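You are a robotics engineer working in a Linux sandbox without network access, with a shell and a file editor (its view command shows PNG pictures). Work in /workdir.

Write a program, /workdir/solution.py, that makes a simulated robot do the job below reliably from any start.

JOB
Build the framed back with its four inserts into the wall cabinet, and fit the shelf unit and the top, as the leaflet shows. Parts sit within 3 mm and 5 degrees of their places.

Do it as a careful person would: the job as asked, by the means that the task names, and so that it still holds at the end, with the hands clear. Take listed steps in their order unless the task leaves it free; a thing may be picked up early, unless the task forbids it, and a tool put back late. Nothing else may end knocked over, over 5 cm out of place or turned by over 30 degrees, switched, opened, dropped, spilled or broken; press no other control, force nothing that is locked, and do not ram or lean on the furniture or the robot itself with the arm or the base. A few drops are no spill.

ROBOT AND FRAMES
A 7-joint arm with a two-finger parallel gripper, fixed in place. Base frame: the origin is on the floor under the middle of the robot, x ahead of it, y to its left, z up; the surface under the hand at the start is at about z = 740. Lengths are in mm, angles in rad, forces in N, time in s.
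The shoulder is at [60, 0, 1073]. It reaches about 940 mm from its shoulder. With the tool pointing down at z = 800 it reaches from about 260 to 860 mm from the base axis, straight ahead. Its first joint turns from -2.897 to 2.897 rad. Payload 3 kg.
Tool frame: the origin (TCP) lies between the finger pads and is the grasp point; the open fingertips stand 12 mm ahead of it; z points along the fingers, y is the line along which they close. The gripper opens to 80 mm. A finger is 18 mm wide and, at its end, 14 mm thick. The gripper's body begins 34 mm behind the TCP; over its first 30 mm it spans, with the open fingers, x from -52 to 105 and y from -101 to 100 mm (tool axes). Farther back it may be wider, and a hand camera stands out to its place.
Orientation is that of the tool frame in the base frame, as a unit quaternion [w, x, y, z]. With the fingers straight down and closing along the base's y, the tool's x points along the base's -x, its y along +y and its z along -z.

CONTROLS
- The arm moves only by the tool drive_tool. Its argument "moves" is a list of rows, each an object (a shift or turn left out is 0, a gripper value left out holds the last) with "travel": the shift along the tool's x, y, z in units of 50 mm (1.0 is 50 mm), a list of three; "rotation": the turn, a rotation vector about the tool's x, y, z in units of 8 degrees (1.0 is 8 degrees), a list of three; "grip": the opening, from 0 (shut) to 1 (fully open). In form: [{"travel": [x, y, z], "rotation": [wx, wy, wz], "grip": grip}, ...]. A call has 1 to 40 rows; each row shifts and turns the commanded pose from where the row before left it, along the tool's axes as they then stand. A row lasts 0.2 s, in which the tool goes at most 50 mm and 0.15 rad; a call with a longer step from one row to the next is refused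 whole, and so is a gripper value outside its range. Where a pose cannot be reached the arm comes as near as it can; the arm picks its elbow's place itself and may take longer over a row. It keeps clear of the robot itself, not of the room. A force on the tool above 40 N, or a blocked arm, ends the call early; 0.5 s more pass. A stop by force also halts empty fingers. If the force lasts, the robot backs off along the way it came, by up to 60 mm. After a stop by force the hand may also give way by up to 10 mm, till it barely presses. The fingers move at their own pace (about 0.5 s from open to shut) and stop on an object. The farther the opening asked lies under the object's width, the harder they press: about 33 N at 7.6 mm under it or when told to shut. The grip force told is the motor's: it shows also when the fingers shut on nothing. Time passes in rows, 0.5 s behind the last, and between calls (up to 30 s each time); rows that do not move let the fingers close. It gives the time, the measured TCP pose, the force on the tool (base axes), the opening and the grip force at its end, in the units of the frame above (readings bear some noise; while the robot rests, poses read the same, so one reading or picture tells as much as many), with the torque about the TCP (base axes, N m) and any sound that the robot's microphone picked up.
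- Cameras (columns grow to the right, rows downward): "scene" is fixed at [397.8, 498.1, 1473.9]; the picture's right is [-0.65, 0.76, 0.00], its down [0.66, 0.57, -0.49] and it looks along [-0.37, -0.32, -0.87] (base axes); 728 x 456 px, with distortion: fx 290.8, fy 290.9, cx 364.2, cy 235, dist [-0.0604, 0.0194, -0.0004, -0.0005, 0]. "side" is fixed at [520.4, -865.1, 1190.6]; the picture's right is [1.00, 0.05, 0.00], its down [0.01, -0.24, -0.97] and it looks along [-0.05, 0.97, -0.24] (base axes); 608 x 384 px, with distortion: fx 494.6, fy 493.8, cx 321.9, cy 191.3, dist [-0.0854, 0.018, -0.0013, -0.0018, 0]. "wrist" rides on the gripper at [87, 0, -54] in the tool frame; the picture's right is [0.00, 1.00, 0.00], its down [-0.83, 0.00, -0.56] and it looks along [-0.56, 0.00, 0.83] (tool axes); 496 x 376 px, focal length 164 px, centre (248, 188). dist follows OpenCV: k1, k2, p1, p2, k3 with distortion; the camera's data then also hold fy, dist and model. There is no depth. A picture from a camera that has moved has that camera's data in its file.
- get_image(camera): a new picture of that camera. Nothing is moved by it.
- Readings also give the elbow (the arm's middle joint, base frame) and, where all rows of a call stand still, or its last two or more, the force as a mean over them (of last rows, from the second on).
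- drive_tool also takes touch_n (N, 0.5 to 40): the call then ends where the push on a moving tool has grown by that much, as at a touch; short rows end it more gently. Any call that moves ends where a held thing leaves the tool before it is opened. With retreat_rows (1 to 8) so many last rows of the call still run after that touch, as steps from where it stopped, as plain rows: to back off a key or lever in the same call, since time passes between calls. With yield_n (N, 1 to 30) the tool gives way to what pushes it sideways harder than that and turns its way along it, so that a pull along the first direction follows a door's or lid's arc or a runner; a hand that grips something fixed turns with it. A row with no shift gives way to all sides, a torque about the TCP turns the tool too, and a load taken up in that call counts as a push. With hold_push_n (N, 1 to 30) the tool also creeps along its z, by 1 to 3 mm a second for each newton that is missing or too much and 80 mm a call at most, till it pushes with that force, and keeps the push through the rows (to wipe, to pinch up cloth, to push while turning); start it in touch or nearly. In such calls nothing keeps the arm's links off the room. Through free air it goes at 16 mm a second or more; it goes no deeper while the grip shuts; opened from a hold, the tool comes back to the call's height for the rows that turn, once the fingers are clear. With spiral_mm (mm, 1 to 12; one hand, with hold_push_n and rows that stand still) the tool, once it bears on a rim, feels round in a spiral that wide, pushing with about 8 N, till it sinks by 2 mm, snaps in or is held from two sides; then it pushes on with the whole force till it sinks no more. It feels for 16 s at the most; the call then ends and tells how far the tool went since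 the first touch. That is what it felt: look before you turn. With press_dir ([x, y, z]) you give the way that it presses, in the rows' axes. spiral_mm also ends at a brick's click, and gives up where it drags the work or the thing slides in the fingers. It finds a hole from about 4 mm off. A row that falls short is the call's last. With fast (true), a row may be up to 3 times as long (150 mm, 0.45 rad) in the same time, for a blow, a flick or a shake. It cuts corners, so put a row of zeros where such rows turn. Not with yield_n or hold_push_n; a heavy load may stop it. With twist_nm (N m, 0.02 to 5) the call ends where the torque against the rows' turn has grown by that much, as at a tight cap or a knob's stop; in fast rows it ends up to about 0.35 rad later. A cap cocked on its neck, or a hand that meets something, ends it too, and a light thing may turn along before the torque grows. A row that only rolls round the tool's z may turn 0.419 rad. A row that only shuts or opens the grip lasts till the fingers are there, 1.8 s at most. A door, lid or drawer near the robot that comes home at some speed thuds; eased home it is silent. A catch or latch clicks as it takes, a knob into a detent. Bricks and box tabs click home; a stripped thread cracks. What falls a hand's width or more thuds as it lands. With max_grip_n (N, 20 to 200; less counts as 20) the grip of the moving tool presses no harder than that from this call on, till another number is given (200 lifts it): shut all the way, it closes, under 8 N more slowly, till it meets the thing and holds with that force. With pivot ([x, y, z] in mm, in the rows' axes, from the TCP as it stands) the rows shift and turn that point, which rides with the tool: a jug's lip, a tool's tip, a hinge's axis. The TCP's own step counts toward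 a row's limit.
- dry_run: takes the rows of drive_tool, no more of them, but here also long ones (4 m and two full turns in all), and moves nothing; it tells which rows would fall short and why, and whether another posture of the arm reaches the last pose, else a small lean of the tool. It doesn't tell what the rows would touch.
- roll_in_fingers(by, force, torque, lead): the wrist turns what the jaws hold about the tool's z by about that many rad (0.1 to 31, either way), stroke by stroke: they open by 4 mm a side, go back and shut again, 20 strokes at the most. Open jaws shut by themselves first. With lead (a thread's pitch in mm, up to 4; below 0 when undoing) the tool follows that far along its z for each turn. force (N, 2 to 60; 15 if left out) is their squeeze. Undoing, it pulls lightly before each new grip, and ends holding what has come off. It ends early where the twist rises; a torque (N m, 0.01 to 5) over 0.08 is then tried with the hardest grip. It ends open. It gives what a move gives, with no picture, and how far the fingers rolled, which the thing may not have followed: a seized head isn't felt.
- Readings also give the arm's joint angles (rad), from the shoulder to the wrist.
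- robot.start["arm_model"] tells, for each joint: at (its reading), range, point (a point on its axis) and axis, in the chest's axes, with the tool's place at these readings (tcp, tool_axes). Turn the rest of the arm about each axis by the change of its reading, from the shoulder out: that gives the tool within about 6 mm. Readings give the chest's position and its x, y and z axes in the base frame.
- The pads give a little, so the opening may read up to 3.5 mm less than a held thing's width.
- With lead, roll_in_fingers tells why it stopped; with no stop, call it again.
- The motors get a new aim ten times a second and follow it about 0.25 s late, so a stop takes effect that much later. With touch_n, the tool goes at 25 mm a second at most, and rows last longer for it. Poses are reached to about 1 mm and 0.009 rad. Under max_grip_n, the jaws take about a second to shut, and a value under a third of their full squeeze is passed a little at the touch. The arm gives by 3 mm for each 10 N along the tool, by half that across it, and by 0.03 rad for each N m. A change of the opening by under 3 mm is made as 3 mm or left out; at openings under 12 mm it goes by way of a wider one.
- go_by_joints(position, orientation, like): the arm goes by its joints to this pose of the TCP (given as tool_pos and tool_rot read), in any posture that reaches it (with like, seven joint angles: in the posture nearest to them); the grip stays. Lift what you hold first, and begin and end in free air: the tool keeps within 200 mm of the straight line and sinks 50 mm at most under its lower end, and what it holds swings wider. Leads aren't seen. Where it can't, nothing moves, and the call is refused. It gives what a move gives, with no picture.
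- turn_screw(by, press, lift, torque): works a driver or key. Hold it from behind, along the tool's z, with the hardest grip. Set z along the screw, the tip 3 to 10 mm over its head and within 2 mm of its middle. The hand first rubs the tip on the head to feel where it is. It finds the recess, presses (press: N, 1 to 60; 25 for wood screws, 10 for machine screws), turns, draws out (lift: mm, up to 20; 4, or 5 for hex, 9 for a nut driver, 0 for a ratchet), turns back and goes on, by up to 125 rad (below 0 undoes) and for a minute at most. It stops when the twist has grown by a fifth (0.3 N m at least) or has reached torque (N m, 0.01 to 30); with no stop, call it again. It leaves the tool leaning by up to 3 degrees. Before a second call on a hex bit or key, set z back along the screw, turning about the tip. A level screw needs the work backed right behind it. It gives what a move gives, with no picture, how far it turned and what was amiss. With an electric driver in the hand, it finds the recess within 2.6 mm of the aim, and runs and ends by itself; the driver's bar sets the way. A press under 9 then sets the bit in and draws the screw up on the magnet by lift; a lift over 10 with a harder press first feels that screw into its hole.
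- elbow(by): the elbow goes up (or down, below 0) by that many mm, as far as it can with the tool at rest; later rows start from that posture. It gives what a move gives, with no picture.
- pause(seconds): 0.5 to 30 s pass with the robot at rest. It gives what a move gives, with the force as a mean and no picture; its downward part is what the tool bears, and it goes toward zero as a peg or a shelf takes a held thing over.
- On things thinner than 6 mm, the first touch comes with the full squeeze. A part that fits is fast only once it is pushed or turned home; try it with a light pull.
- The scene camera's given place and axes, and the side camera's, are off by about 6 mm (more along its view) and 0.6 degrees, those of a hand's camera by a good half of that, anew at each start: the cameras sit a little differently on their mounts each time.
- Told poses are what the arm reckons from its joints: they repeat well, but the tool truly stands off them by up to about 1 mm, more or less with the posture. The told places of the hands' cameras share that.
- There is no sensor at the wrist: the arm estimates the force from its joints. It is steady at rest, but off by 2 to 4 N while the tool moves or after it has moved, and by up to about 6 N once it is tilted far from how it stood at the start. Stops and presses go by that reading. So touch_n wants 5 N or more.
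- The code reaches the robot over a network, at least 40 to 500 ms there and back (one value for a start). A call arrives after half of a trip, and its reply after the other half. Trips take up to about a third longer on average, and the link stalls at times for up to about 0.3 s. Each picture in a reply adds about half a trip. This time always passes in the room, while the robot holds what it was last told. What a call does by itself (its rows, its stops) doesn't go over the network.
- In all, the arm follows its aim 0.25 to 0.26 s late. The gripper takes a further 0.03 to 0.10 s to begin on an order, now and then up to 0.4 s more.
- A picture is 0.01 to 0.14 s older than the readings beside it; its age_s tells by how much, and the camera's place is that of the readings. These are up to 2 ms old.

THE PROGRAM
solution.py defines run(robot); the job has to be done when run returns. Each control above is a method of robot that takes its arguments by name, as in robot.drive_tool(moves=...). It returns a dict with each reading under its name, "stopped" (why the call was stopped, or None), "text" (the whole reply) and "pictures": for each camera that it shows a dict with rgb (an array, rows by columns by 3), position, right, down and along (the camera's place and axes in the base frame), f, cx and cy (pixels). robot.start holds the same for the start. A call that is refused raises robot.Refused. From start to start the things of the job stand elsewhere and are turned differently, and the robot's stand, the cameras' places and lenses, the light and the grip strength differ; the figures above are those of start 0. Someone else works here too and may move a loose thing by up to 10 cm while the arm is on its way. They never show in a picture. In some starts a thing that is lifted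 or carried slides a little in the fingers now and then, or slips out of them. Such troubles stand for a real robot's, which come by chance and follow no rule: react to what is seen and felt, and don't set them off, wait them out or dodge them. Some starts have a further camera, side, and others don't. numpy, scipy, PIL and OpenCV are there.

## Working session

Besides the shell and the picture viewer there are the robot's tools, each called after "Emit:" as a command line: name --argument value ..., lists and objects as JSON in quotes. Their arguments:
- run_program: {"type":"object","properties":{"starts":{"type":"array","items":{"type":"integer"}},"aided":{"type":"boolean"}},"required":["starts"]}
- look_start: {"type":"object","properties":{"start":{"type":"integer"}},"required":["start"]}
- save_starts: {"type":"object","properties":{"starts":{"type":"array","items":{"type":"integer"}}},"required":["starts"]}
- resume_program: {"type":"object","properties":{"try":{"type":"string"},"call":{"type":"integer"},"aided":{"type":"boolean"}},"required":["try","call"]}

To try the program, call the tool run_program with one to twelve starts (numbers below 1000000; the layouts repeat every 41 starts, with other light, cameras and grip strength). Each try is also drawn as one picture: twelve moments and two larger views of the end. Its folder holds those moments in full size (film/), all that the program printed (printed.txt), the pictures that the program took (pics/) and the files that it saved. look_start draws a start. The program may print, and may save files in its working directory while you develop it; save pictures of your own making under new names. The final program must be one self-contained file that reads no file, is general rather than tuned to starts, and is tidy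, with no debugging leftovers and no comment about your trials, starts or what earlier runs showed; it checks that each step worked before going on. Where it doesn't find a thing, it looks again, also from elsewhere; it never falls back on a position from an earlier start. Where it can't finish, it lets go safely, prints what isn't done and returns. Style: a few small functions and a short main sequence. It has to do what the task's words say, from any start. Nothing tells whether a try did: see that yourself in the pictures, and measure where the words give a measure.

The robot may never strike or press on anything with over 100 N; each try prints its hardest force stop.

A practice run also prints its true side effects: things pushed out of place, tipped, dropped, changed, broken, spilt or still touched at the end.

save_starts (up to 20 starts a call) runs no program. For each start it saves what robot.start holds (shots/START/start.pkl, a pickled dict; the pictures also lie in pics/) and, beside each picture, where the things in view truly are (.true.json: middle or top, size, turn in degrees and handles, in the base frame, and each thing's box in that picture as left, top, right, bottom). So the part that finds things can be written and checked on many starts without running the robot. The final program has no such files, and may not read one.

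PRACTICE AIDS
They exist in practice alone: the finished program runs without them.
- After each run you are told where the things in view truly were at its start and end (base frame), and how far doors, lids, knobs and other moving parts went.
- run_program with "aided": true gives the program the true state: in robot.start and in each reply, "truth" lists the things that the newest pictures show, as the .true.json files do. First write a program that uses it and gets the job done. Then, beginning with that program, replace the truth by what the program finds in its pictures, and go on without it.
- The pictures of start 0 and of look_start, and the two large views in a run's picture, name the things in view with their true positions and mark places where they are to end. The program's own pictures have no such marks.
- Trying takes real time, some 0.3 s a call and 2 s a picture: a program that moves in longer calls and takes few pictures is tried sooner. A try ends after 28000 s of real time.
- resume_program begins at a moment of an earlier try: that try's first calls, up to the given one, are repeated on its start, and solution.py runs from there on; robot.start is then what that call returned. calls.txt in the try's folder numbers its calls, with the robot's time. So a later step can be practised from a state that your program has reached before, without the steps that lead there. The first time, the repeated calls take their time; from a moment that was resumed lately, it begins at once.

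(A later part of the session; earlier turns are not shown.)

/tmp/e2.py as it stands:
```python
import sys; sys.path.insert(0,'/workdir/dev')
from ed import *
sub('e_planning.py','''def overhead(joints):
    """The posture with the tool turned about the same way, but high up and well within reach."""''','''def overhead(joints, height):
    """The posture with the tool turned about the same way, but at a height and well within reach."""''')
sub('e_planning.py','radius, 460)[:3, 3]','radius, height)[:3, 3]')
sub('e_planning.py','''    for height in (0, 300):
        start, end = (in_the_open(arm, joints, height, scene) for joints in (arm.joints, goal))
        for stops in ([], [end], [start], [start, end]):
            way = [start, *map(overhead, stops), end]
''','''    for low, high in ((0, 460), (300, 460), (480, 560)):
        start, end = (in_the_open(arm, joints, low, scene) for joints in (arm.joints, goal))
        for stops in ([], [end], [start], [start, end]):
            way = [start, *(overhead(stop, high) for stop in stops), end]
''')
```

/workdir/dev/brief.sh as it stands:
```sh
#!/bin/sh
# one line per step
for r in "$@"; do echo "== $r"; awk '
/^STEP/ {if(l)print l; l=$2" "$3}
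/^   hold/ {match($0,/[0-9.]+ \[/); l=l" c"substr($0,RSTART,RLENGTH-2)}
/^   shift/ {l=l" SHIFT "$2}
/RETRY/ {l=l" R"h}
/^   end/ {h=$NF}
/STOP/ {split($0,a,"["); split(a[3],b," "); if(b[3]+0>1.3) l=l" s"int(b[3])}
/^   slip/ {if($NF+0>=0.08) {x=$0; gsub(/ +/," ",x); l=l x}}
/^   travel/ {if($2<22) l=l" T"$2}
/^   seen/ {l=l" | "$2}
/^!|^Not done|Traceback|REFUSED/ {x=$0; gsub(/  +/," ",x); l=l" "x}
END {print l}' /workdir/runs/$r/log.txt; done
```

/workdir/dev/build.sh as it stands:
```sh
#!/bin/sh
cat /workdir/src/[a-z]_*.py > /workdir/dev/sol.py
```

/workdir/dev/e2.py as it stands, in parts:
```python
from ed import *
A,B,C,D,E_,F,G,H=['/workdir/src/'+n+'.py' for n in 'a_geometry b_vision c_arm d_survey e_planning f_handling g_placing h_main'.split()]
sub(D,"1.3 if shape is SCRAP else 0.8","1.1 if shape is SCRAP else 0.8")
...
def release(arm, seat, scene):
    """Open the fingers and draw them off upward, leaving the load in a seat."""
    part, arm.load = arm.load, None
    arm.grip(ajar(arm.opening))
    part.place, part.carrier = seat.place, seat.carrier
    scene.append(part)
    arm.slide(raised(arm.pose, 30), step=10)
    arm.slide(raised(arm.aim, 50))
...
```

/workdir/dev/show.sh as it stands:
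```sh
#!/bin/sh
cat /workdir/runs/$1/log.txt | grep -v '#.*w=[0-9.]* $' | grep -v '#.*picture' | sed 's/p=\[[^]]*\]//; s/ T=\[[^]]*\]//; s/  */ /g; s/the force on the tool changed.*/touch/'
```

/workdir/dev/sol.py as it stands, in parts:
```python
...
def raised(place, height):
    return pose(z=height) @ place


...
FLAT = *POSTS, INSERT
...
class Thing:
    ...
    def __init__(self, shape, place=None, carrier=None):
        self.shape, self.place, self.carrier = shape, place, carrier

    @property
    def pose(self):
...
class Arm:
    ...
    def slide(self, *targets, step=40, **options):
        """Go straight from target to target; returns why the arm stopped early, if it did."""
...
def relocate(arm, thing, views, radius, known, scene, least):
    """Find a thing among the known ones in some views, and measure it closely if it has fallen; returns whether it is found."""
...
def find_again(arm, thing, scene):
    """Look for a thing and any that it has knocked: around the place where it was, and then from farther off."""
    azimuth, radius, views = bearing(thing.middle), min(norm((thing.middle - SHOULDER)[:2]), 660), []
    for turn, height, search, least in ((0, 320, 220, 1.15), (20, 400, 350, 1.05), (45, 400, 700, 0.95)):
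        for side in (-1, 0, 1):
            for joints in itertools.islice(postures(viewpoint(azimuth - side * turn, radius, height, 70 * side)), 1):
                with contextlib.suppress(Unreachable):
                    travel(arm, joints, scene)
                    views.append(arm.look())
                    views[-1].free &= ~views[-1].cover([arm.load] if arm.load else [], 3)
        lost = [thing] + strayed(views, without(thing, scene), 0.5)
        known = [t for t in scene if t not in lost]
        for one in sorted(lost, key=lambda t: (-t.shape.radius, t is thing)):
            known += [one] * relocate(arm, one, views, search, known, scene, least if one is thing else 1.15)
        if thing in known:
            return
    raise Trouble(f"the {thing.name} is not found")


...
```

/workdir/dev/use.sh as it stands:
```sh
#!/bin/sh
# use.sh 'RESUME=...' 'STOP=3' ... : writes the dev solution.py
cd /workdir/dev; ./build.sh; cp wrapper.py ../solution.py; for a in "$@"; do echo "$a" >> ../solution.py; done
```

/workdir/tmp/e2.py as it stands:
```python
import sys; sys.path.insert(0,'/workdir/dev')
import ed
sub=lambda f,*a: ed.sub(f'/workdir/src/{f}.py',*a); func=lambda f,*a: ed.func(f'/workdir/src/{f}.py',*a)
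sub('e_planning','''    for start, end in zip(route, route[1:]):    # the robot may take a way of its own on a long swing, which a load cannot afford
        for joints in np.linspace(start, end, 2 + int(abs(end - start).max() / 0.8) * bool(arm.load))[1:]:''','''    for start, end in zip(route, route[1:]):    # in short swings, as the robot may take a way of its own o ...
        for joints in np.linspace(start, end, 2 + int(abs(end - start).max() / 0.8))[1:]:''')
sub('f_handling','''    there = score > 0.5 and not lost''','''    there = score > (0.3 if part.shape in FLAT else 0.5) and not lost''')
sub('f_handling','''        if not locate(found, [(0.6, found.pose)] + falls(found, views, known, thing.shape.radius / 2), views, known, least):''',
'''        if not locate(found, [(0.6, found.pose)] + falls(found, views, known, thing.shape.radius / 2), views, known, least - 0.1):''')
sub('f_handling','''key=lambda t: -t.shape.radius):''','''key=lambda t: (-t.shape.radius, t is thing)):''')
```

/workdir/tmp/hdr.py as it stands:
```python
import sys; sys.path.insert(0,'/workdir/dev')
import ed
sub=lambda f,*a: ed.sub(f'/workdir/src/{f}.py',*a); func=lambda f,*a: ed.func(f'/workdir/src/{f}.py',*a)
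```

```bash
cd /workdir; for r in 036_start325 037_start361 042_start411 042_start413 042_start412; do echo == $r; grep "hold \|shift \|far fit\|near fit\|gripped\|^!\|^STEP" runs/$r/log.txt | cut -c1-110 | grep -B3 -A9 "far fit 0.[23]" | sed 's/  */ /g' | head -42; done
```

```text
== 036_start325
 gripped 67.8 [ 0.31 0.48 0.37 -0.01 -0.15 0.05]
! stood up insert 2
 hold insert 5.7 [ 39.5 0. -22. -0. -138. -0. ] [0. 0. 0. 0. 0. 0.]
 far fit 0.23 [ 0.31 0.17 -0.07 -0.08 0.04 0.01]
! found again insert [ 0.75 -7.3 0.02 -0.18 -0.31 7.47] [-0.99 0.13 0. ]
! measured insert [ 0.29 -7.1 -0.32 -0.26 0.26 7.73] [-0.99 0.13 -0.01]
 hold insert 5.7 [ 39.5 0. -22. -0. -138. -0. ] [0. 0. 0. 0. 0. 0.]
 far fit 0.94 [-0.64 -0.02 2.21 0.13 -0.01 0.08]
 near fit 0.74 [-0.34 0.35 -1.16 0.13 -0.01 0.21]
 gripped 4.2 [-0.13 -0.05 0.17 -0.18 -0.06 0.02]
! stood up insert 0
 hold insert 1.2 [ 15. 0. -46. 0. -12. 0.] [0. 0. 0. 0. 0. 0.]
 far fit 0.82 [ 0.49 -0.16 0.37 0.01 -0.03 0.06]
== 037_start361
 gripped 67.6 [ 0.49 0.27 -0.25 0. 0.13 -0.31]
! stood up insert 2
 hold insert 5.7 [ 39.5 0. -22. -0. -138. -0. ] [0. 0. 0. 0. 0. 0.]
 far fit 0.24 [-0.29 0.03 0.15 -0. -0.01 0.11]
! found again insert [ 0.96 -7.61 -0.02 0.04 0.05 7.27] [-0.99 0.13 0. ]
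! measured insert [ 0.76 -7.41 -0.02 0.04 0.2 7.57] [-0.99 0.13 -0. ]
 hold insert 5.7 [ 39.5 0. -22. -0. -138. -0. ] [0. 0. 0. 0. 0. 0.]
 far fit 0.88 [-0.5 0.27 1.63 0.05 -0. 0.15]
 near fit 0.82 [-0.01 0.12 -0.19 0.05 -0.02 0.06]
 gripped 4.3 [-0.2 0.04 0.21 -0.06 0.13 0.05]
! stood up insert 0
 hold insert 0.8 [ 15. 0. -46. 0. 0. 0.] [0. 0. 0. 0. 0. 0.]
 far fit 0.37 [ 0.1 0.36 0.14 0.01 -0.01 0.04]
! found again insert [ 0.5 -0.16 -1.04 0.81 10.96 -179.49] [-0.01 -0.12 0.99]
! measured insert [ -0.09 0.23 -0.61 0.15 -11.52 179.62] [ 0. -0.13 0.99]
 hold insert 0.8 [ -15. 0. -46. -0. -0. -180.] [0. 0. 0. 0. 0. 0.]
 far fit 0.84 [-0.29 -0.22 -0.13 0.01 -0.02 -0.04]
 near fit 0.55 [ 0.02 0.02 0.03 0. -0. -0.03]
 gripped 4.3 [-0.54 0.37 0.03 -0.16 -0.16 -0. ]
STEP 11 top rail
 hold top rail 3.4 [-25. 0. -25. 0. 0. 0.] [0. 0. 0. 0. 0. 0.]
 far fit 0.98 [ 0.03 -0.53 0.15 0.04 0. -0.04]
== 042_start411
 gripped 67.6 [ 0.01 0.22 0.07 -0.1 -0.02 0.07]
! stood up insert 3
 hold insert 5.7 [-39.5 0. -47. 0. 42. 0. ] [0. 0. 0. 0. 0. 0.]
 far fit 0.29 [-0.04 1.42 -0.78 -0.04 0.01 -0.02]
! found again insert [ 1.46 6.96 -0.33 0.42 0.08 -172.06] [-0.99 0.14 -0. ]
! measured insert [ -0.44 6.94 -0.1 -0.04 0.04 -172.26] [-0.99 0.13 0. ]
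 hold insert 5.7 [ 39.5 0. -47. -64.51 -0. 168.04] [0. 0. 0. 0. 0. 0.]
 far fit 0.82 [ 0.03 0.05 -1.6 0.28 -0.1 0.04]
 near fit 0.78 [-0.11 -0.13 -0.03 -0.09 -0.02 0.01]
 gripped 4.3 [ 0.15 -0.54 -0.46 -0.01 0.1 -0.04]
! stood up insert 0
 hold insert 1.2 [ -15. 0. -46. 18.82 0. -179.01] [0. 0. 0. 0. 0. 0.]
 far fit 0.29 [-0.24 0.31 -0.26 -0.07 -0.01 0.02]
! found again insert [ 37.49 2.55 61.65 107.47 -15.78 -132.88] [-0.95 0.23 0.21]
! measured insert [ 0.26 -0.54 -0.54 -4.43 0.08 0.13] [-0. -0.08 1. ]
 hold insert 3.7 [ -0. 0. -46. 18.82 0. -179.01] [0. 0. 0. 0. 0. 0.]
 far fit 0.65 [-0.25 0.15 -0.34 -0.07 -0.04 0.1 ]
 near fit 0.76 [ 0.06 -0.17 0.04 -0.04 -0.08 -0.04]
 gripped 4.3 [-0.45 -0.21 0.46 -0.17 0.13 -0. ]
STEP 11 top rail
 hold top rail 6.7 [ -25. 0. -18. -0. -0. -180.] [ 0. -1.5 0. 0. 0. 0. ]
 far fit 0.90 [ 0.36 0.5 0.6 -0.1 0.01 0.23]
== 042_start413
 gripped 67.5 [ 0.17 -0.22 -0.2 -0.1 -0.13 0.09]
! stood up insert 2
 hold insert 5.7 [ 39.5 0. -22. -0. -138. -0. ] [0. 0. 0. 0. 0. 0.]
 far fit 0.34 [ 0.75 0.35 1.67 -0.45 -0.01 0.09]
! found again insert [ -0.95 1.84 69.96 179.57 -3.45 1.21] [-1. 0.04 -0.01]
! measured insert [ 0.01 1.78 69.59 3.58 179.23 -0.65] [ 1. -0.04 -0.01]
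 hold insert 5.7 [-39.5 0. -47. 0. 42. 0. ] [0. 0. 0. 0. 0. 0.]
 far fit 0.82 [-0.75 -0.1 -0.99 -0.06 0.02 -0. ]
 near fit 0.72 [-0.22 0.05 -0.24 0.1 0.03 0.1 ]
 gripped 4.2 [ 0.38 -0.12 -0.36 -0.03 -0.07 0.31]
! stood up insert 0
 hold insert 1.2 [ -15. 0. -46. -18.82 -0. -179.01] [0. 0. 0. 0. 0. 0.]
 far fit 0.77 [ 0.48 0.14 0.57 -0.01 -0. 0.08]
== 042_start412
 gripped 67.5 [-0.04 0.2 0.85 0.19 -0. -0.01]
! stood up insert 3
 hold insert 6.1 [-39.5 0. -61. 0. 42. 0. ] [0. 0. 0. 0. 0. 0.]
 far fit 0.27 [-0.33 -0.75 1.96 -0.16 -0. 0.06]
! found again insert [ 0.86 7.86 3.26 -5.71 -0.74 -173.11] [-0.99 0.12 0.06]
! measured insert [ 0.34 6.87 -0.74 -0. 0.15 -172.04] [-0.99 0.14 -0. ]
 hold insert 6.1 [ 39.5 0. -61. -64.51 -0. 168.04] [0. 0. 0. 0. 0. 0.]
 far fit 0.85 [ 1.01 -0.28 1.13 0.19 0.02 0.12]
 near fit 0.82 [-0.12 -0.04 0.12 -0.03 -0.01 -0. ]
 gripped 4.2 [-0.58 -0.16 0.55 -0.27 -0.01 0.16]
! stood up insert 0
 hold insert 1.3 [ -0. 0. -46. 0. 0. 0.] [0. 0. 0. 0. 0. 0.]
 far fit 0.82 [ 1.88 0.31 0.72 0.05 -0.02 0.03]
```

```bash
cd /workdir; (cat tmp/hdr.py; cat <<'E'
sub('a_geometry','''        self.shape, self.place, self.carrier = shape, place, carrier
''','''        self.shape, self.place, self.carrier = shape, place, carrier
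        self.refound = False
''')
sub('f_handling','''    there = score > (0.3 if part.shape in FLAT else 0.5) and not lost''','''    there = score > (0.3 if part.refound else 0.5) and not lost''')
sub('f_handling','''            known += [one] * relocate(arm, one, views, search, known, scene, least if one is thing else 1.15)
''','''            one.refound = relocate(arm, one, views, search, known, scene, least if one is thing else 1.15)
            known += [one] * one.refound
''')
sub('f_handling','''    part.place, part.carrier = seat.place, seat.carrier
    scene.append(part)
    arm.slide(raised(arm.pose, 30), step=10)''','''    part.place, part.carrier, part.refound = seat.place, seat.carrier, False
    scene.append(part)
    arm.slide(raised(arm.pose, 30), step=10)''')
E
) > tmp/e2.py; python3 tmp/e2.py; dev/build.sh; cat dev/rec.py; dev/show.sh 042_start420 | awk '/^STEP 4/{f=1} /^STEP 5/{f=0} f' | cut -c1-150 | head -90
```

```text
"""Dev wrapper: records every call and reply."""
import os; os.environ['OMP_NUM_THREADS']='1'
import sys,pickle,time,traceback,numpy as np
np.set_printoptions(suppress=True,precision=2,linewidth=170)
class Rec:
    def __init__(s,robot):
        s.robot=robot; s.start=robot.start; s.Refused=robot.Refused; s.f=open('calls.pkl','wb'); s.n=0; s.t0=time.time(); s.wait=0
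        pickle.dump(('start',{},dict(robot.start)),s.f)
    def __getattr__(s,name):
        def call(**kw):
            t=time.time(); s.n+=1
            try: r=getattr(s.robot,name)(**kw)
            except s.Refused as e:
                pickle.dump((name,kw,str(e)),s.f); print(f'  #{s.n} {name} REFUSED',e); raise
            s.wait+=time.time()-t
            pickle.dump((name,kw,dict(r)),s.f); s.f.flush()
            if name not in('get_image','pause'):
                print(f"""  #{s.n} {name[:5]} t={r.get('clock')} p={r.get('tool_pos')} F={r.get("wrist_force")} T={r.get("torque")} w={r.get('gripper_width')} {(r.get('stopped') or '')[:60]}""")
            elif name=='get_image': print(f'  #{s.n} picture')
            return r
        return call
def wrap(fn,robot):
    out=sys.stdout; sys.stdout=open('log.txt','w',buffering=1); r=Rec(robot)
    try: fn(r)
    except Exception: traceback.print_exc(file=sys.stdout); print(traceback.format_exc()[-300:],file=out)
    print('real %.0f s, waiting %.0f s, %d calls'%(time.time()-r.t0,r.wait,r.n))
    sys.stdout=out
    print(''.join(l for l in open('log.txt') if l.startswith(('!','real','Not done')))[-600:])
def load(d):
    L=[]
    with open(d+'/calls.pkl','rb') as f:
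        while True:
            try: L.append(pickle.load(f))
            except EOFError: return L
def save(robot,arm,scene,**extra):
    """state for resume_program, by call number"""
    idx=lambda c: None if c is None else 'arm' if c is arm else scene.index(c)
    one=lambda t: t and (t.name,t.place,idx(t.carrier))
    pickle.dump(dict(v=2,mount=arm.mount,aim=arm.aim,load=one(arm.load),home=one(arm.home),scene=[one(t) for t in scene],extra=extra),open(f'state{robot.n}.pkl','wb'))
    print('== state',robot.n)
def restore(arm,path):
    import sol
    SH={v:k for k,v in sol.NAMES.items()}
    S=pickle.load(open(path,'rb')); arm.mount[:]=S['mount']; arm.aim=S['aim']
    if 'v' not in S:
        scene=[sol.Thing(SH[n],T) for n,T,d in S['scene']]
        for t,(n,T,d) in zip(scene,S['scene']):
            if d.get('seat') is not None: t.carrier,t.place=scene[0],d['seat']
            elif t.shape in sol.FLAT:
                t.carrier=[r for r in scene if r.shape is (sol.INSERT_RACK if t.shape is sol.INSERT else sol.POST_RACK)][0]; t.pose=T
                t.place=min((p for s,p in sol.CONTENTS[t.carrier.shape]),key=lambda p:np.linalg.norm((p-t.place)[:3,3]))
        return scene,S['extra']
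    scene=[sol.Thing(SH[n],T) for n,T,c in S['scene']]
    car=lambda c: None if c is None else arm if c=='arm' else scene[c]
    for t,(n,T,c) in zip(scene,S['scene']): t.carrier=car(c)
    arm.load,arm.home=[x and sol.Thing(SH[x[0]],x[1],car(x[2])) for x in (S['load'],S['home'])]
    return scene,S['extra']
STEP 4 insert
 hold insert 3.3 [ -15. 0. -46. -18.82 -0. -179.01] [0. 0. 0. 0. 0. 0.]
 travel 40 3 [0, 0]
 watch [('top', 0.69)]
 far fit 0.80 [-0.24 0.53 0.02 0.02 0.06 0.15]
 near fit 0.65 [-0.12 0.06 -0.13 -0.03 0.08 0.02]
 gripped 4.4 [-0.59 -0.16 0.12 0.06 0.3 -0.03]
 travel 40 3 [0, 0]
 slip [ 0.25 -0.2 ] 0.49 0.53 -0.00
 held [ 0. -0.52 0. -0.4 0. 0.12]
 fit carcass 0.77 [-0.11 -0.02 0.2 0. 0. -0.06] 0.77 [-0.39 -0.26 0.4 0. 0. -0.23]
 slip [0.75 0.2 ] 0.51 0.60 -0.01
 held [ 0. -0.54 0. -0.18 0. 0.49]
 fit carcass 0.74 [-0.11 -0.14 -0.23 0. -0. -0.05] 0.74 [-0.15 -0.18 -0.22 0. -0. -0.09]
 at [ 2. 0. 157. 0. 0. 0.] [ 2.73 0.04 157.14 -0.24 -0.07 0.12] 
 at [ 2. 0. 154. 0. 0. 0.] [ 2.3 0.14 154.03 -0.24 -0.07 0.12] 
 at [ 2. 0. 145. 0. 0. 0.] [ 1.93 0.63 147.04 -0.18 0.35 0.07] 
 slip [0.5 3.2] 0.55 0.56 +0.21
 held [ 0. -0.07 -0. 0.04 -0. 0.14]
 fit carcass 0.79 [-0.08 0.14 -0.07 0. -0. 0.11] 0.79 [-0.03 0.19 -0.09 0. 0. 0.13]
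 end [ -0.43 0.46 148.1 -0.15 3.53 -0.01] left 151.6
 RETRY
 at [ 2. -0.9 158.65 0. 0. 0. ] [ 1.05 -0.75 158.46 -0.1 0.14 0.01] 
 at [ 2. -0.9 155.65 0. 0. 0. ] [ 0.97 -1.46 155.66 -0.1 0.14 0.01] 
 at [ 2. -0.9 145. 0. 0. 0. ] [ 1.98 0.13 146.98 0.07 0.61 0.05] 
 slip [0. 3.2] 0.56 0.61 +0.28
 held [ 0. -0. -0. 0.07 0. 0.08]
 fit carcass 0.80 [ 0.11 0.06 0.16 0. 0. -0.09] 0.80 [ 0.1 0.03 0.2 0. -0. -0.09]
 end [ -0.46 -0.1 147.41 0.1 3.77 0.14] left 151.2
 RETRY
 at [ 2. 0.7 158.2 0. 0. 0. ] [ 1.51 -0.1 157.38 -0.04 0.06 0.2 ] 
 at [ 2. 0.7 155.2 0. 0. 0. ] [ 2.35 0.9 154.98 -0.04 0.06 0.2 ] 
 at [ 2. 0.7 145. 0. 0. 0. ] [ 2.05 1.69 147.31 0.23 0.56 0.19] 
 slip [0.5 2.8] 0.46 0.59 +0.19
 held [-0. 0.78 -0. 0.53 0. -0.14]
 fit carcass 0.73 [ 0.19 0. 0.04 0. -0. -0.02] 0.73 [ 0.21 0.01 0.04 0. -0. -0.02]
 end [ -0.32 2.24 148.35 0.6 3.36 0.09] left 151.7
 RETRY
 at [ 3. -0.3 158.74 0. 0. 0. ] [ 3.18 -0.31 158.25 0.24 0.1 0.12] 
 at [ 3. -0.3 155.74 0. 0. 0. ] [ 2.9 -0.34 155.85 0.24 0.1 0.12] 
 #266 drive t=488.6 F=[0.0, 1.5, 0.2] w=4.4 stopped in row 4: touch
 at [ 3. -0.3 145. 0. 0. 0. ] [ 3.18 0.16 149.09 0.29 0.25 0.17] STOP
 slip [-0.25 1.6 ] 0.43 0.65 +0.10
 held [ 0. -0.44 0. -0.2 0. 0.05]
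 fit carcass 0.71 [-0.41 0.12 -0.35 -0. -0. -0.04] 0.70 [-0.44 0.16 -0.39 -0. -0. -0.07]
 end [ 2.45 -0.14 149.62 0.02 1.86 0.25] left 151.5
 RETRY
! withdraw
 travel 40 2 [0, 0]
 slip [0.25 0. ] 0.60 0.45 +0.00
 held [ 0. -0.51 0. -0.15 0. 0.26]
 fit carcass 0.72 [ 0.05 -0.18 0.17 0. 0. -0.03] 0.73 [-0.07 -0.29 0.37 0. 0. -0.11]
 slip [0.25 0.2 ] 0.50 0.54 +0.00
 held [ 0. 0.06 0. -0.01 -0. 0.01]
 fit carcass 0.79 [ 0.25 0.08 0.17 0. -0. 0. ] 0.79 [ 0.27 0.06 0.19 0. -0. 0.01]
 at [ 2. 0. 157. 0. 0. 0.] [ 1.74 -0.27 156.78 0.11 -0.21 0.06] 
 at [ 2. 0. 154. 0. 0. 0.] [ 1.58 0. 153.98 0.11 -0.21 0.06] 
 at [ 2. 0. 145. 0. 0. 0.] [ 2.36 1.36 146.69 0.18 0.2 0.06] 
 slip [0. 3.8] 0.44 0.57 +0.22
 held [-0. -0.1 0. -0.07 -0. -0.02]
 fit carcass 0.79 [ 0.02 0.04 0.48 0. -0. 0.05] 0.81 [ 0.08 -0.03 1. 0. -0. 0.09]
 end [ -0.38 0.89 146.81 0.09 4.1 -0.12] left 150.9
 RETRY
 at [ 1. 0.4 157.93 0. 0. 0. ] [ 1.14 -0.17 157.32 -0.14 -0.15 -0.07] 
 at [ 1. 0.4 154.93 0. 0. 0. ] [ 0.88 0.2 154.91 0.02 -0.2 -0.07] 
 at [ 1. 0.4 145. 0. 0. 0. ] [ 1.29 0.74 146.94 0.04 0.31 -0.17] 
 slip [0.5 2.8] 0.59 0.56 +0.37
 held [ 0. 0.04 -0. 0.14 -0. 0.07]
 fit carcass 0.81 [-0.19 -0.07 0.35 0. -0. -0. ] 0.82 [-0.2 -0.14 0.69 0. -0. -0.01]
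 end [ -0.9 0.89 147.57 0.17 3.13 -0.09] left 150.7
 RETRY
 at [ 2. -1.5 157.72 0. 0. 0. ] [ 1.51 -1.53 157.52 -0.18 0.05 -0.02] 
 at [ 2. -1.5 154.72 0. 0. 0. ] [ 1.59 -1.6 153.72 -0.18 0.05 -0.02] 
 at [ 2. -1.5 145. 0. 0. 0. ] [ 2.27 -0.54 147.65 0.1 0.55 -0.16] 
 slip [0.25 2.2 ] 0.55 0.55 +0.16
 held [ 0. 0.08 -0. 0.14 -0. 0.17]
 fit carcass 0.82 [ 0.18 -0.09 0.29 -0. -0. 0.01] 0.82 [ 0.15 -0.21 0.62 -0. 0. 0.02]
 end [ 0.33 -0.7 148.01 0.13 2.75 0.05] left 150.8
 RETRY
 at [ 4.5 -0.3 157.78 0. 0. 0. ] [ 4.18 -0.83 158.22 -0.12 0.2 0.17] 
 at [ 4.5 -0.3 154.78 0. 0. 0. ] [ 4.39 -0.74 154.62 -0.12 0.2 0.17] 
 at [ 4.5 -0.3 145. 0. 0. 0. ] [ 4.48 0.02 144.42 -0.11 0.19 0.02] 
 held [ 0. -0.13 -0. 0.05 -0. 0.15]
 fit carcass 0.82 [ 0. 0.08 -0.13 0. 0. 0.03] 0.81 [ 0.05 0.11 -0.21 0. 0. 0.03]
 end [ 4.54 -0.02 144.94 -0.09 0.14 0.18] left 145.1
 at [-1. 0. 90. 0. 0. 0.] [-0.71 0.38 89.84 -0.06 0.19 0.28] 
 at [-1. 0. 82. 0. 0. 0.] [-0.57 0.53 81.35 -0.06 0.19 0.28] 
 at [-1. 0. 79. 0. 0. 0.] [-0.71 0.57 79.24 -0.05 0.19 0.13] 
 #309 drive t=544.0 F=[0.8, 0.6, 0.5] w=4.4 stopped in row 5: touch
 at [-1. 0. 70. 0. 0. 0.] [-0.74 0.61 74.71 -0.12 0.04 0.28] STOP
```

```bash
cd /workdir; dev/show.sh 042_start420 | awk '/^STEP 4/{f=1} /^STEP 5/{f=0} f' | cut -c1-150 | sed -n 90,140p; dev/brief.sh $(cd runs; ls -d 035* 036* 037* 041* 042*) | grep "==\| R[0-9-]" | sed 's/slip \[[^]]*\] [0-9.]* [0-9.]* [+-][0-9.]*//g; s/! found again[^!]*//g; s/! measured[^!|]*//g; s/  */ /g' | cut -c1-150 | awk '/^==/{h=$2; next} {print h, $0}'
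```

```text
 at [-1. 0. 70. 0. 0. 0.] [-0.74 0.61 74.71 -0.12 0.04 0.28] STOP
 slip [0.25 0.6 ] 0.56 0.75 +0.00
 held [ 0. 0.2 -0. 0.17 0. 0.04]
 fit carcass 0.51 [-1.68 -0.7 -0.12 -0. 0. -0.18] 0.80 [-4.58 2.15 0.64 -0. 0. -1.02]
 end [ 4.6 0.54 74.29 0.06 0.13 1.24] left 74.4
 RETRY
 at [-2. 0.4 81.42 0. 0. 0. ] [-1.61 0.04 81.59 0.11 0.15 -0.3 ] 
 at [-2. 0.4 78.42 0. 0. 0. ] [-1.88 0.65 78.49 0.11 0.15 -0.3 ] 
 #315 drive t=551.1 F=[0.3, 0.8, 0.5] w=4.4 stopped in row 4: touch
 at [-2. 0.4 70. 0. 0. 0. ] [-2.71 0.63 74.16 0.15 0.04 -0.19] STOP
 slip [-0.25 0.4 ] 0.57 0.62 -0.00
 held [-0. 0.04 -0. 0.03 0. -0.02]
 fit carcass 0.45 [-1.36 -0.53 -0.09 -0. 0. -0.17] 0.78 [-5.07 4.43 0.01 -0. 0. -1.19]
 end [ 4.8 0.5 74.17 0.07 0.07 0.88] left 74.2
 RETRY
 at [-1. -1.5 81.25 0. 0. 0. ] [-1.43 -1.3 81.28 0.19 0.15 0.21] 
 at [-1. -1.5 78.25 0. 0. 0. ] [-1.37 -1.22 78.18 0.19 0.15 0.21] 
 at [-1. -1.5 70. 0. 0. 0. ] [-0.93 -1.8 70.28 0.19 0.15 0.21] 
 held [-0. 0.72 -0.01 0.59 0. -0.05]
 fit carcass 0.94 [-1.42 1.42 -0.41 0. 0. -0.15] 0.94 [-1.47 1.54 -0.57 -0. 0. -0.19]
 end [ 1.15 -1.12 70.78 0.68 0.12 0.23] left 70.9
 at [-1. 0. 59. 0. 0. 0.] [-0.71 -0.31 59.22 -0.27 0.27 -0.01] 
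 held [ 0. -0.09 -0. 0.02 0. 0.01]
 fit carcass 0.83 [ 0.22 0.2 -0.3 -0. 0. -0.04] 0.83 [ 0.24 0.24 -0.41 -0. 0. -0.04]
 end [-0.6 -0.7 59.41 -0.21 0.18 -0.02] left 59.6
 at [ 0. 0. 13. 0. 0. 0.] [-0.05 -0.56 13.8 -0.2 0.17 0.04] 
 at [ 0. 0. 10. 0. 0. 0.] [-0.17 0.17 10.51 -0.11 0.22 0.2 ] 
 #329 drive t=568.9 F=[-0.9, 2.9, -0.1] w=4.4 stopped in row 5: touch
 at [ 0. 0. -3. 0. 0. 0.] [-0.23 0.98 4.3 0.11 0.57 0.06] STOP
 #331 drive t=574.3 F=[0.4, 1.1, 0.4] w=4.4 stopped in row 4: touch
 at [ 0. 0. -3. 0. 0. 0.] [ 0.16 0.55 -0.4 -0.32 -0.65 0.14] STOP
 held [ 0. 0.11 0. -0.05 -0. 0.04]
 fit carcass 0.94 [ 0.6 0.65 -0.67 0. 0. -0.25] 0.94 [ 0.64 0.7 -0.81 -0. -0. -0.32]
 end [ 1.1 -1.16 0.5 -0.28 -0.54 0.32] left 1.1
 travel 39 2 [40, 0]
 seen 0.57 [ 0. 0.11 -0.12 -0.03 -0.02 -0.01] [ 0.4 -0.58 0.02 0.01 0. -0.12]
== state 340
035_start250 2 stile c3.1 | 0.42 SHIFT middle s1 R3.0 s2 s2 SHIFT top
035_start266 9 insert c3.0 R63.7 R62.2 s57 R57.5 s55 R54.8 s35 R35.6 s36 R37.1 s37 R37.9 s38 R38.9 s38 R39.3 s46 R47.8 ! put back c0.7 s34 R34.0 s34 R34.6 s33 R34.
035_start268 11 top c2.8 R11.8 R8.4 | 0.64
035_start276 10 insert c0.0 R61.5 R61.5 | 0.46
035_start278 2 stile c6.1 s8 s7 R7.9 s7 s7 R7.7 s7 s7 R7.8 s7 s7 R7.7 s7 s7 R6.9 s6 s6 R6.3 s5 s5 R6.2 s6 s6 R6.2 ! put back s11 s11 R11.6 s11 s11 R11.4 s11 s11 R1
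036_start290 5 insert c10.4 R60.5 | 0.48
036_start290 6 middle c4.4 ! dropped middle rail at [350.42 462.18 844.34] home [350.95 462.25 754.14] ! withdraw s3 s3 R3.0 s2 R2.9 s3 s3 R2.9 s2 s2 R2.8 s2 s2 R2
036_start299 0 bottom c10.1 R19.0 s2 s1 R6.7 s2 s2 R6.0 s2 s2 R6.7 s2 s2 R5.7 ! withdraw s1 s1 R6.7 s14 R14.7 s13 R13.7 s11 s12 s10 R13.8 s18 | 0.90
036_start299 4 insert c3.6 R148.1 | 0.57
036_start307 4 insert c10.7 R149.4 R60.0 | 0.47
036_start319 4 insert c1.5 R149.8 | 0.63
036_start319 9 insert c0.3 s61 R62.0 | 0.70
036_start323 5 insert c2.5 R60.0 s3 | 0.34
036_start323 10 insert c0.0 s63 R63.4 R63.7 | 0.49
036_start325 4 insert c6.7 s12 s12 R12.6 s12 s12 R12.3 s12 s11 R12.0 s11 s11 R11.9 ! withdraw R71.2 R73.3 R72.6 R64.3 R63.6 R63.6 R64.5 R62.2 ! put back c6.9 ! wit
036_start325 5 insert c10.1 R75.3 s9 s5 R8.4 s10 s9 R10.5 s11 s11 R12.0 s13 R15.0 ! withdraw s100 R101.5 s101 R101.6 s102 R102.7 s104 R105.1 s100 R101.7 ! put back
036_start325 9 insert c7.5 ! stood up insert 2 c5.7 ! stood up insert 0 c1.2 R63.4 R62.0 | 0.50
036_start326 2 stile c3.1 | 0.87 SHIFT middle s7 s7 R9.5 s8 s7 R10.6 s9 s8 R10.7 s11 s9 R12.6 ! withdraw R7.8 R3.8 R4.2 R7.0
036_start326 6 middle SHIFT middle c6.6 R8.4 R11.5 s11 | 0.20 | 0.26 | 0.22 | 0.28 Not done, as the middle rail is not seen in its place. Still to fit: shelf unit,
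037_start331 0 bottom c10.7 R20.2 R2.7 s1 R5.0 s1 R5.9 s1 s2 R6.1 ! withdraw s1 s2 R7.5 s11 s10 R12.7 s9 s8 R11.9 R3.1 s11 s11 s11 R12.6 ! put back c13.4 | 0.90
037_start337 5 insert c1.8 R60.6 | 0.42
037_start342 9 insert c1.3 R63.1 R63.0 | 0.60
037_start352 4 insert c5.3 s148 R148.5 R148.3 | 0.70
037_start356 5 insert c3.7 R59.9 | 0.51
037_start356 10 insert c0.0 R62.8 s62 R62.5 | 0.55
037_start357 4 insert c0.5 R151.3 R71.4 R71.6 R71.3 R71.5 ! withdraw | 0.51
037_start365 0 bottom ! rake bottom rail [324.11 740.65 782.37] [-75. -0.82 0. ] ! rake bottom rail [317.1 754.37 782.99] [-74.96 2.45 0. ] SHIFT bottom c7.3 R17.5
037_start367 6 middle c6.2 R-0.4 R-0.4 R72.5 s73 R76.0 s75 R80.5 s69 R71.9 ! withdraw R62.7 s9 s8 R9.2 s8 s8 R14.0 s11 s11 R11.2 s11 s10 R10.1 s9 s9 R10.4 ! put ba
037_start367 10 insert c0.0 s63 R63.7 s63 R64.1 | 0.49
041_start382 0 bottom c11.3 R19.9 | 0.91
041_start382 11 top c3.8 R2.7 | 0.87
041_start388 9 insert c3.3 s63 R63.2 s63 R63.8 | 0.46
041_start393 5 insert c2.3 R149.9 s148 R148.0 | 0.70
041_start400 4 insert c1.5 R150.0 | 0.52
041_start400 10 insert c1.8 R64.0 R63.5 | 0.60
041_start404 4 insert c6.9 R147.9 | 0.41
041_start404 5 insert c14.3 R144.9 | 0.58
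042_start411 8 muntin c24.9 ! stood up muntin 0 c0.0 s30 R31.3 s30 R31.2 s31 R31.0 s30 R30.9 ! withdraw s10 s10 R10.0 s9 s9 R9.7 s15 R15.4 s8 s8 R9.0 s8 s9 R8.9 ! 
042_start411 11 top c6.7 R18.8 R20.0 s18 R25.2 R18.5 ! withdraw | 0.62
042_start412 1 stile c4.1 R8.0 | 0.77
042_start412 2 stile c3.1 R7.6 | 0.52 SHIFT middle
042_start412 10 insert c0.0 ! practice drop low ! dropped insert at [650.61 139.73 858.64] home [658.24 132.72 779.33] ! withdraw R62.9 R62.7 s62 R63.3 R62.8 R62.6
042_start413 1 stile c4.3 ! practice drop route ! dropped stile at [ 224.27 539.79 1075.5 ] home [263.19 549.15 827.49] ! stood up stile 0 c4.4 | 0.31 | 0.75
042_start415 5 insert c0.5 R149.4 s148 R150.1 | 0.39
042_start418 5 insert c5.2 R60.3 R60.3 | 0.44
042_start420 4 insert c3.3 R151.6 R151.2 R151.7 s149 R151.5 ! withdraw R150.9 R150.7 R150.8 s74 R74.4 s74 R74.2 s4 | 0.57
042_start421 0 bottom c7.1 R3.8 | 0.91
042_start421 11 top c2.8 R12.3 R11.4 | 0.97
```

```bash
cd /workdir; dev/use.sh 'DROPS=mix'; cp -r src bak/src_run043; cp dev/sol.py bak/sol_run043.py
```

```text
(no output)
```

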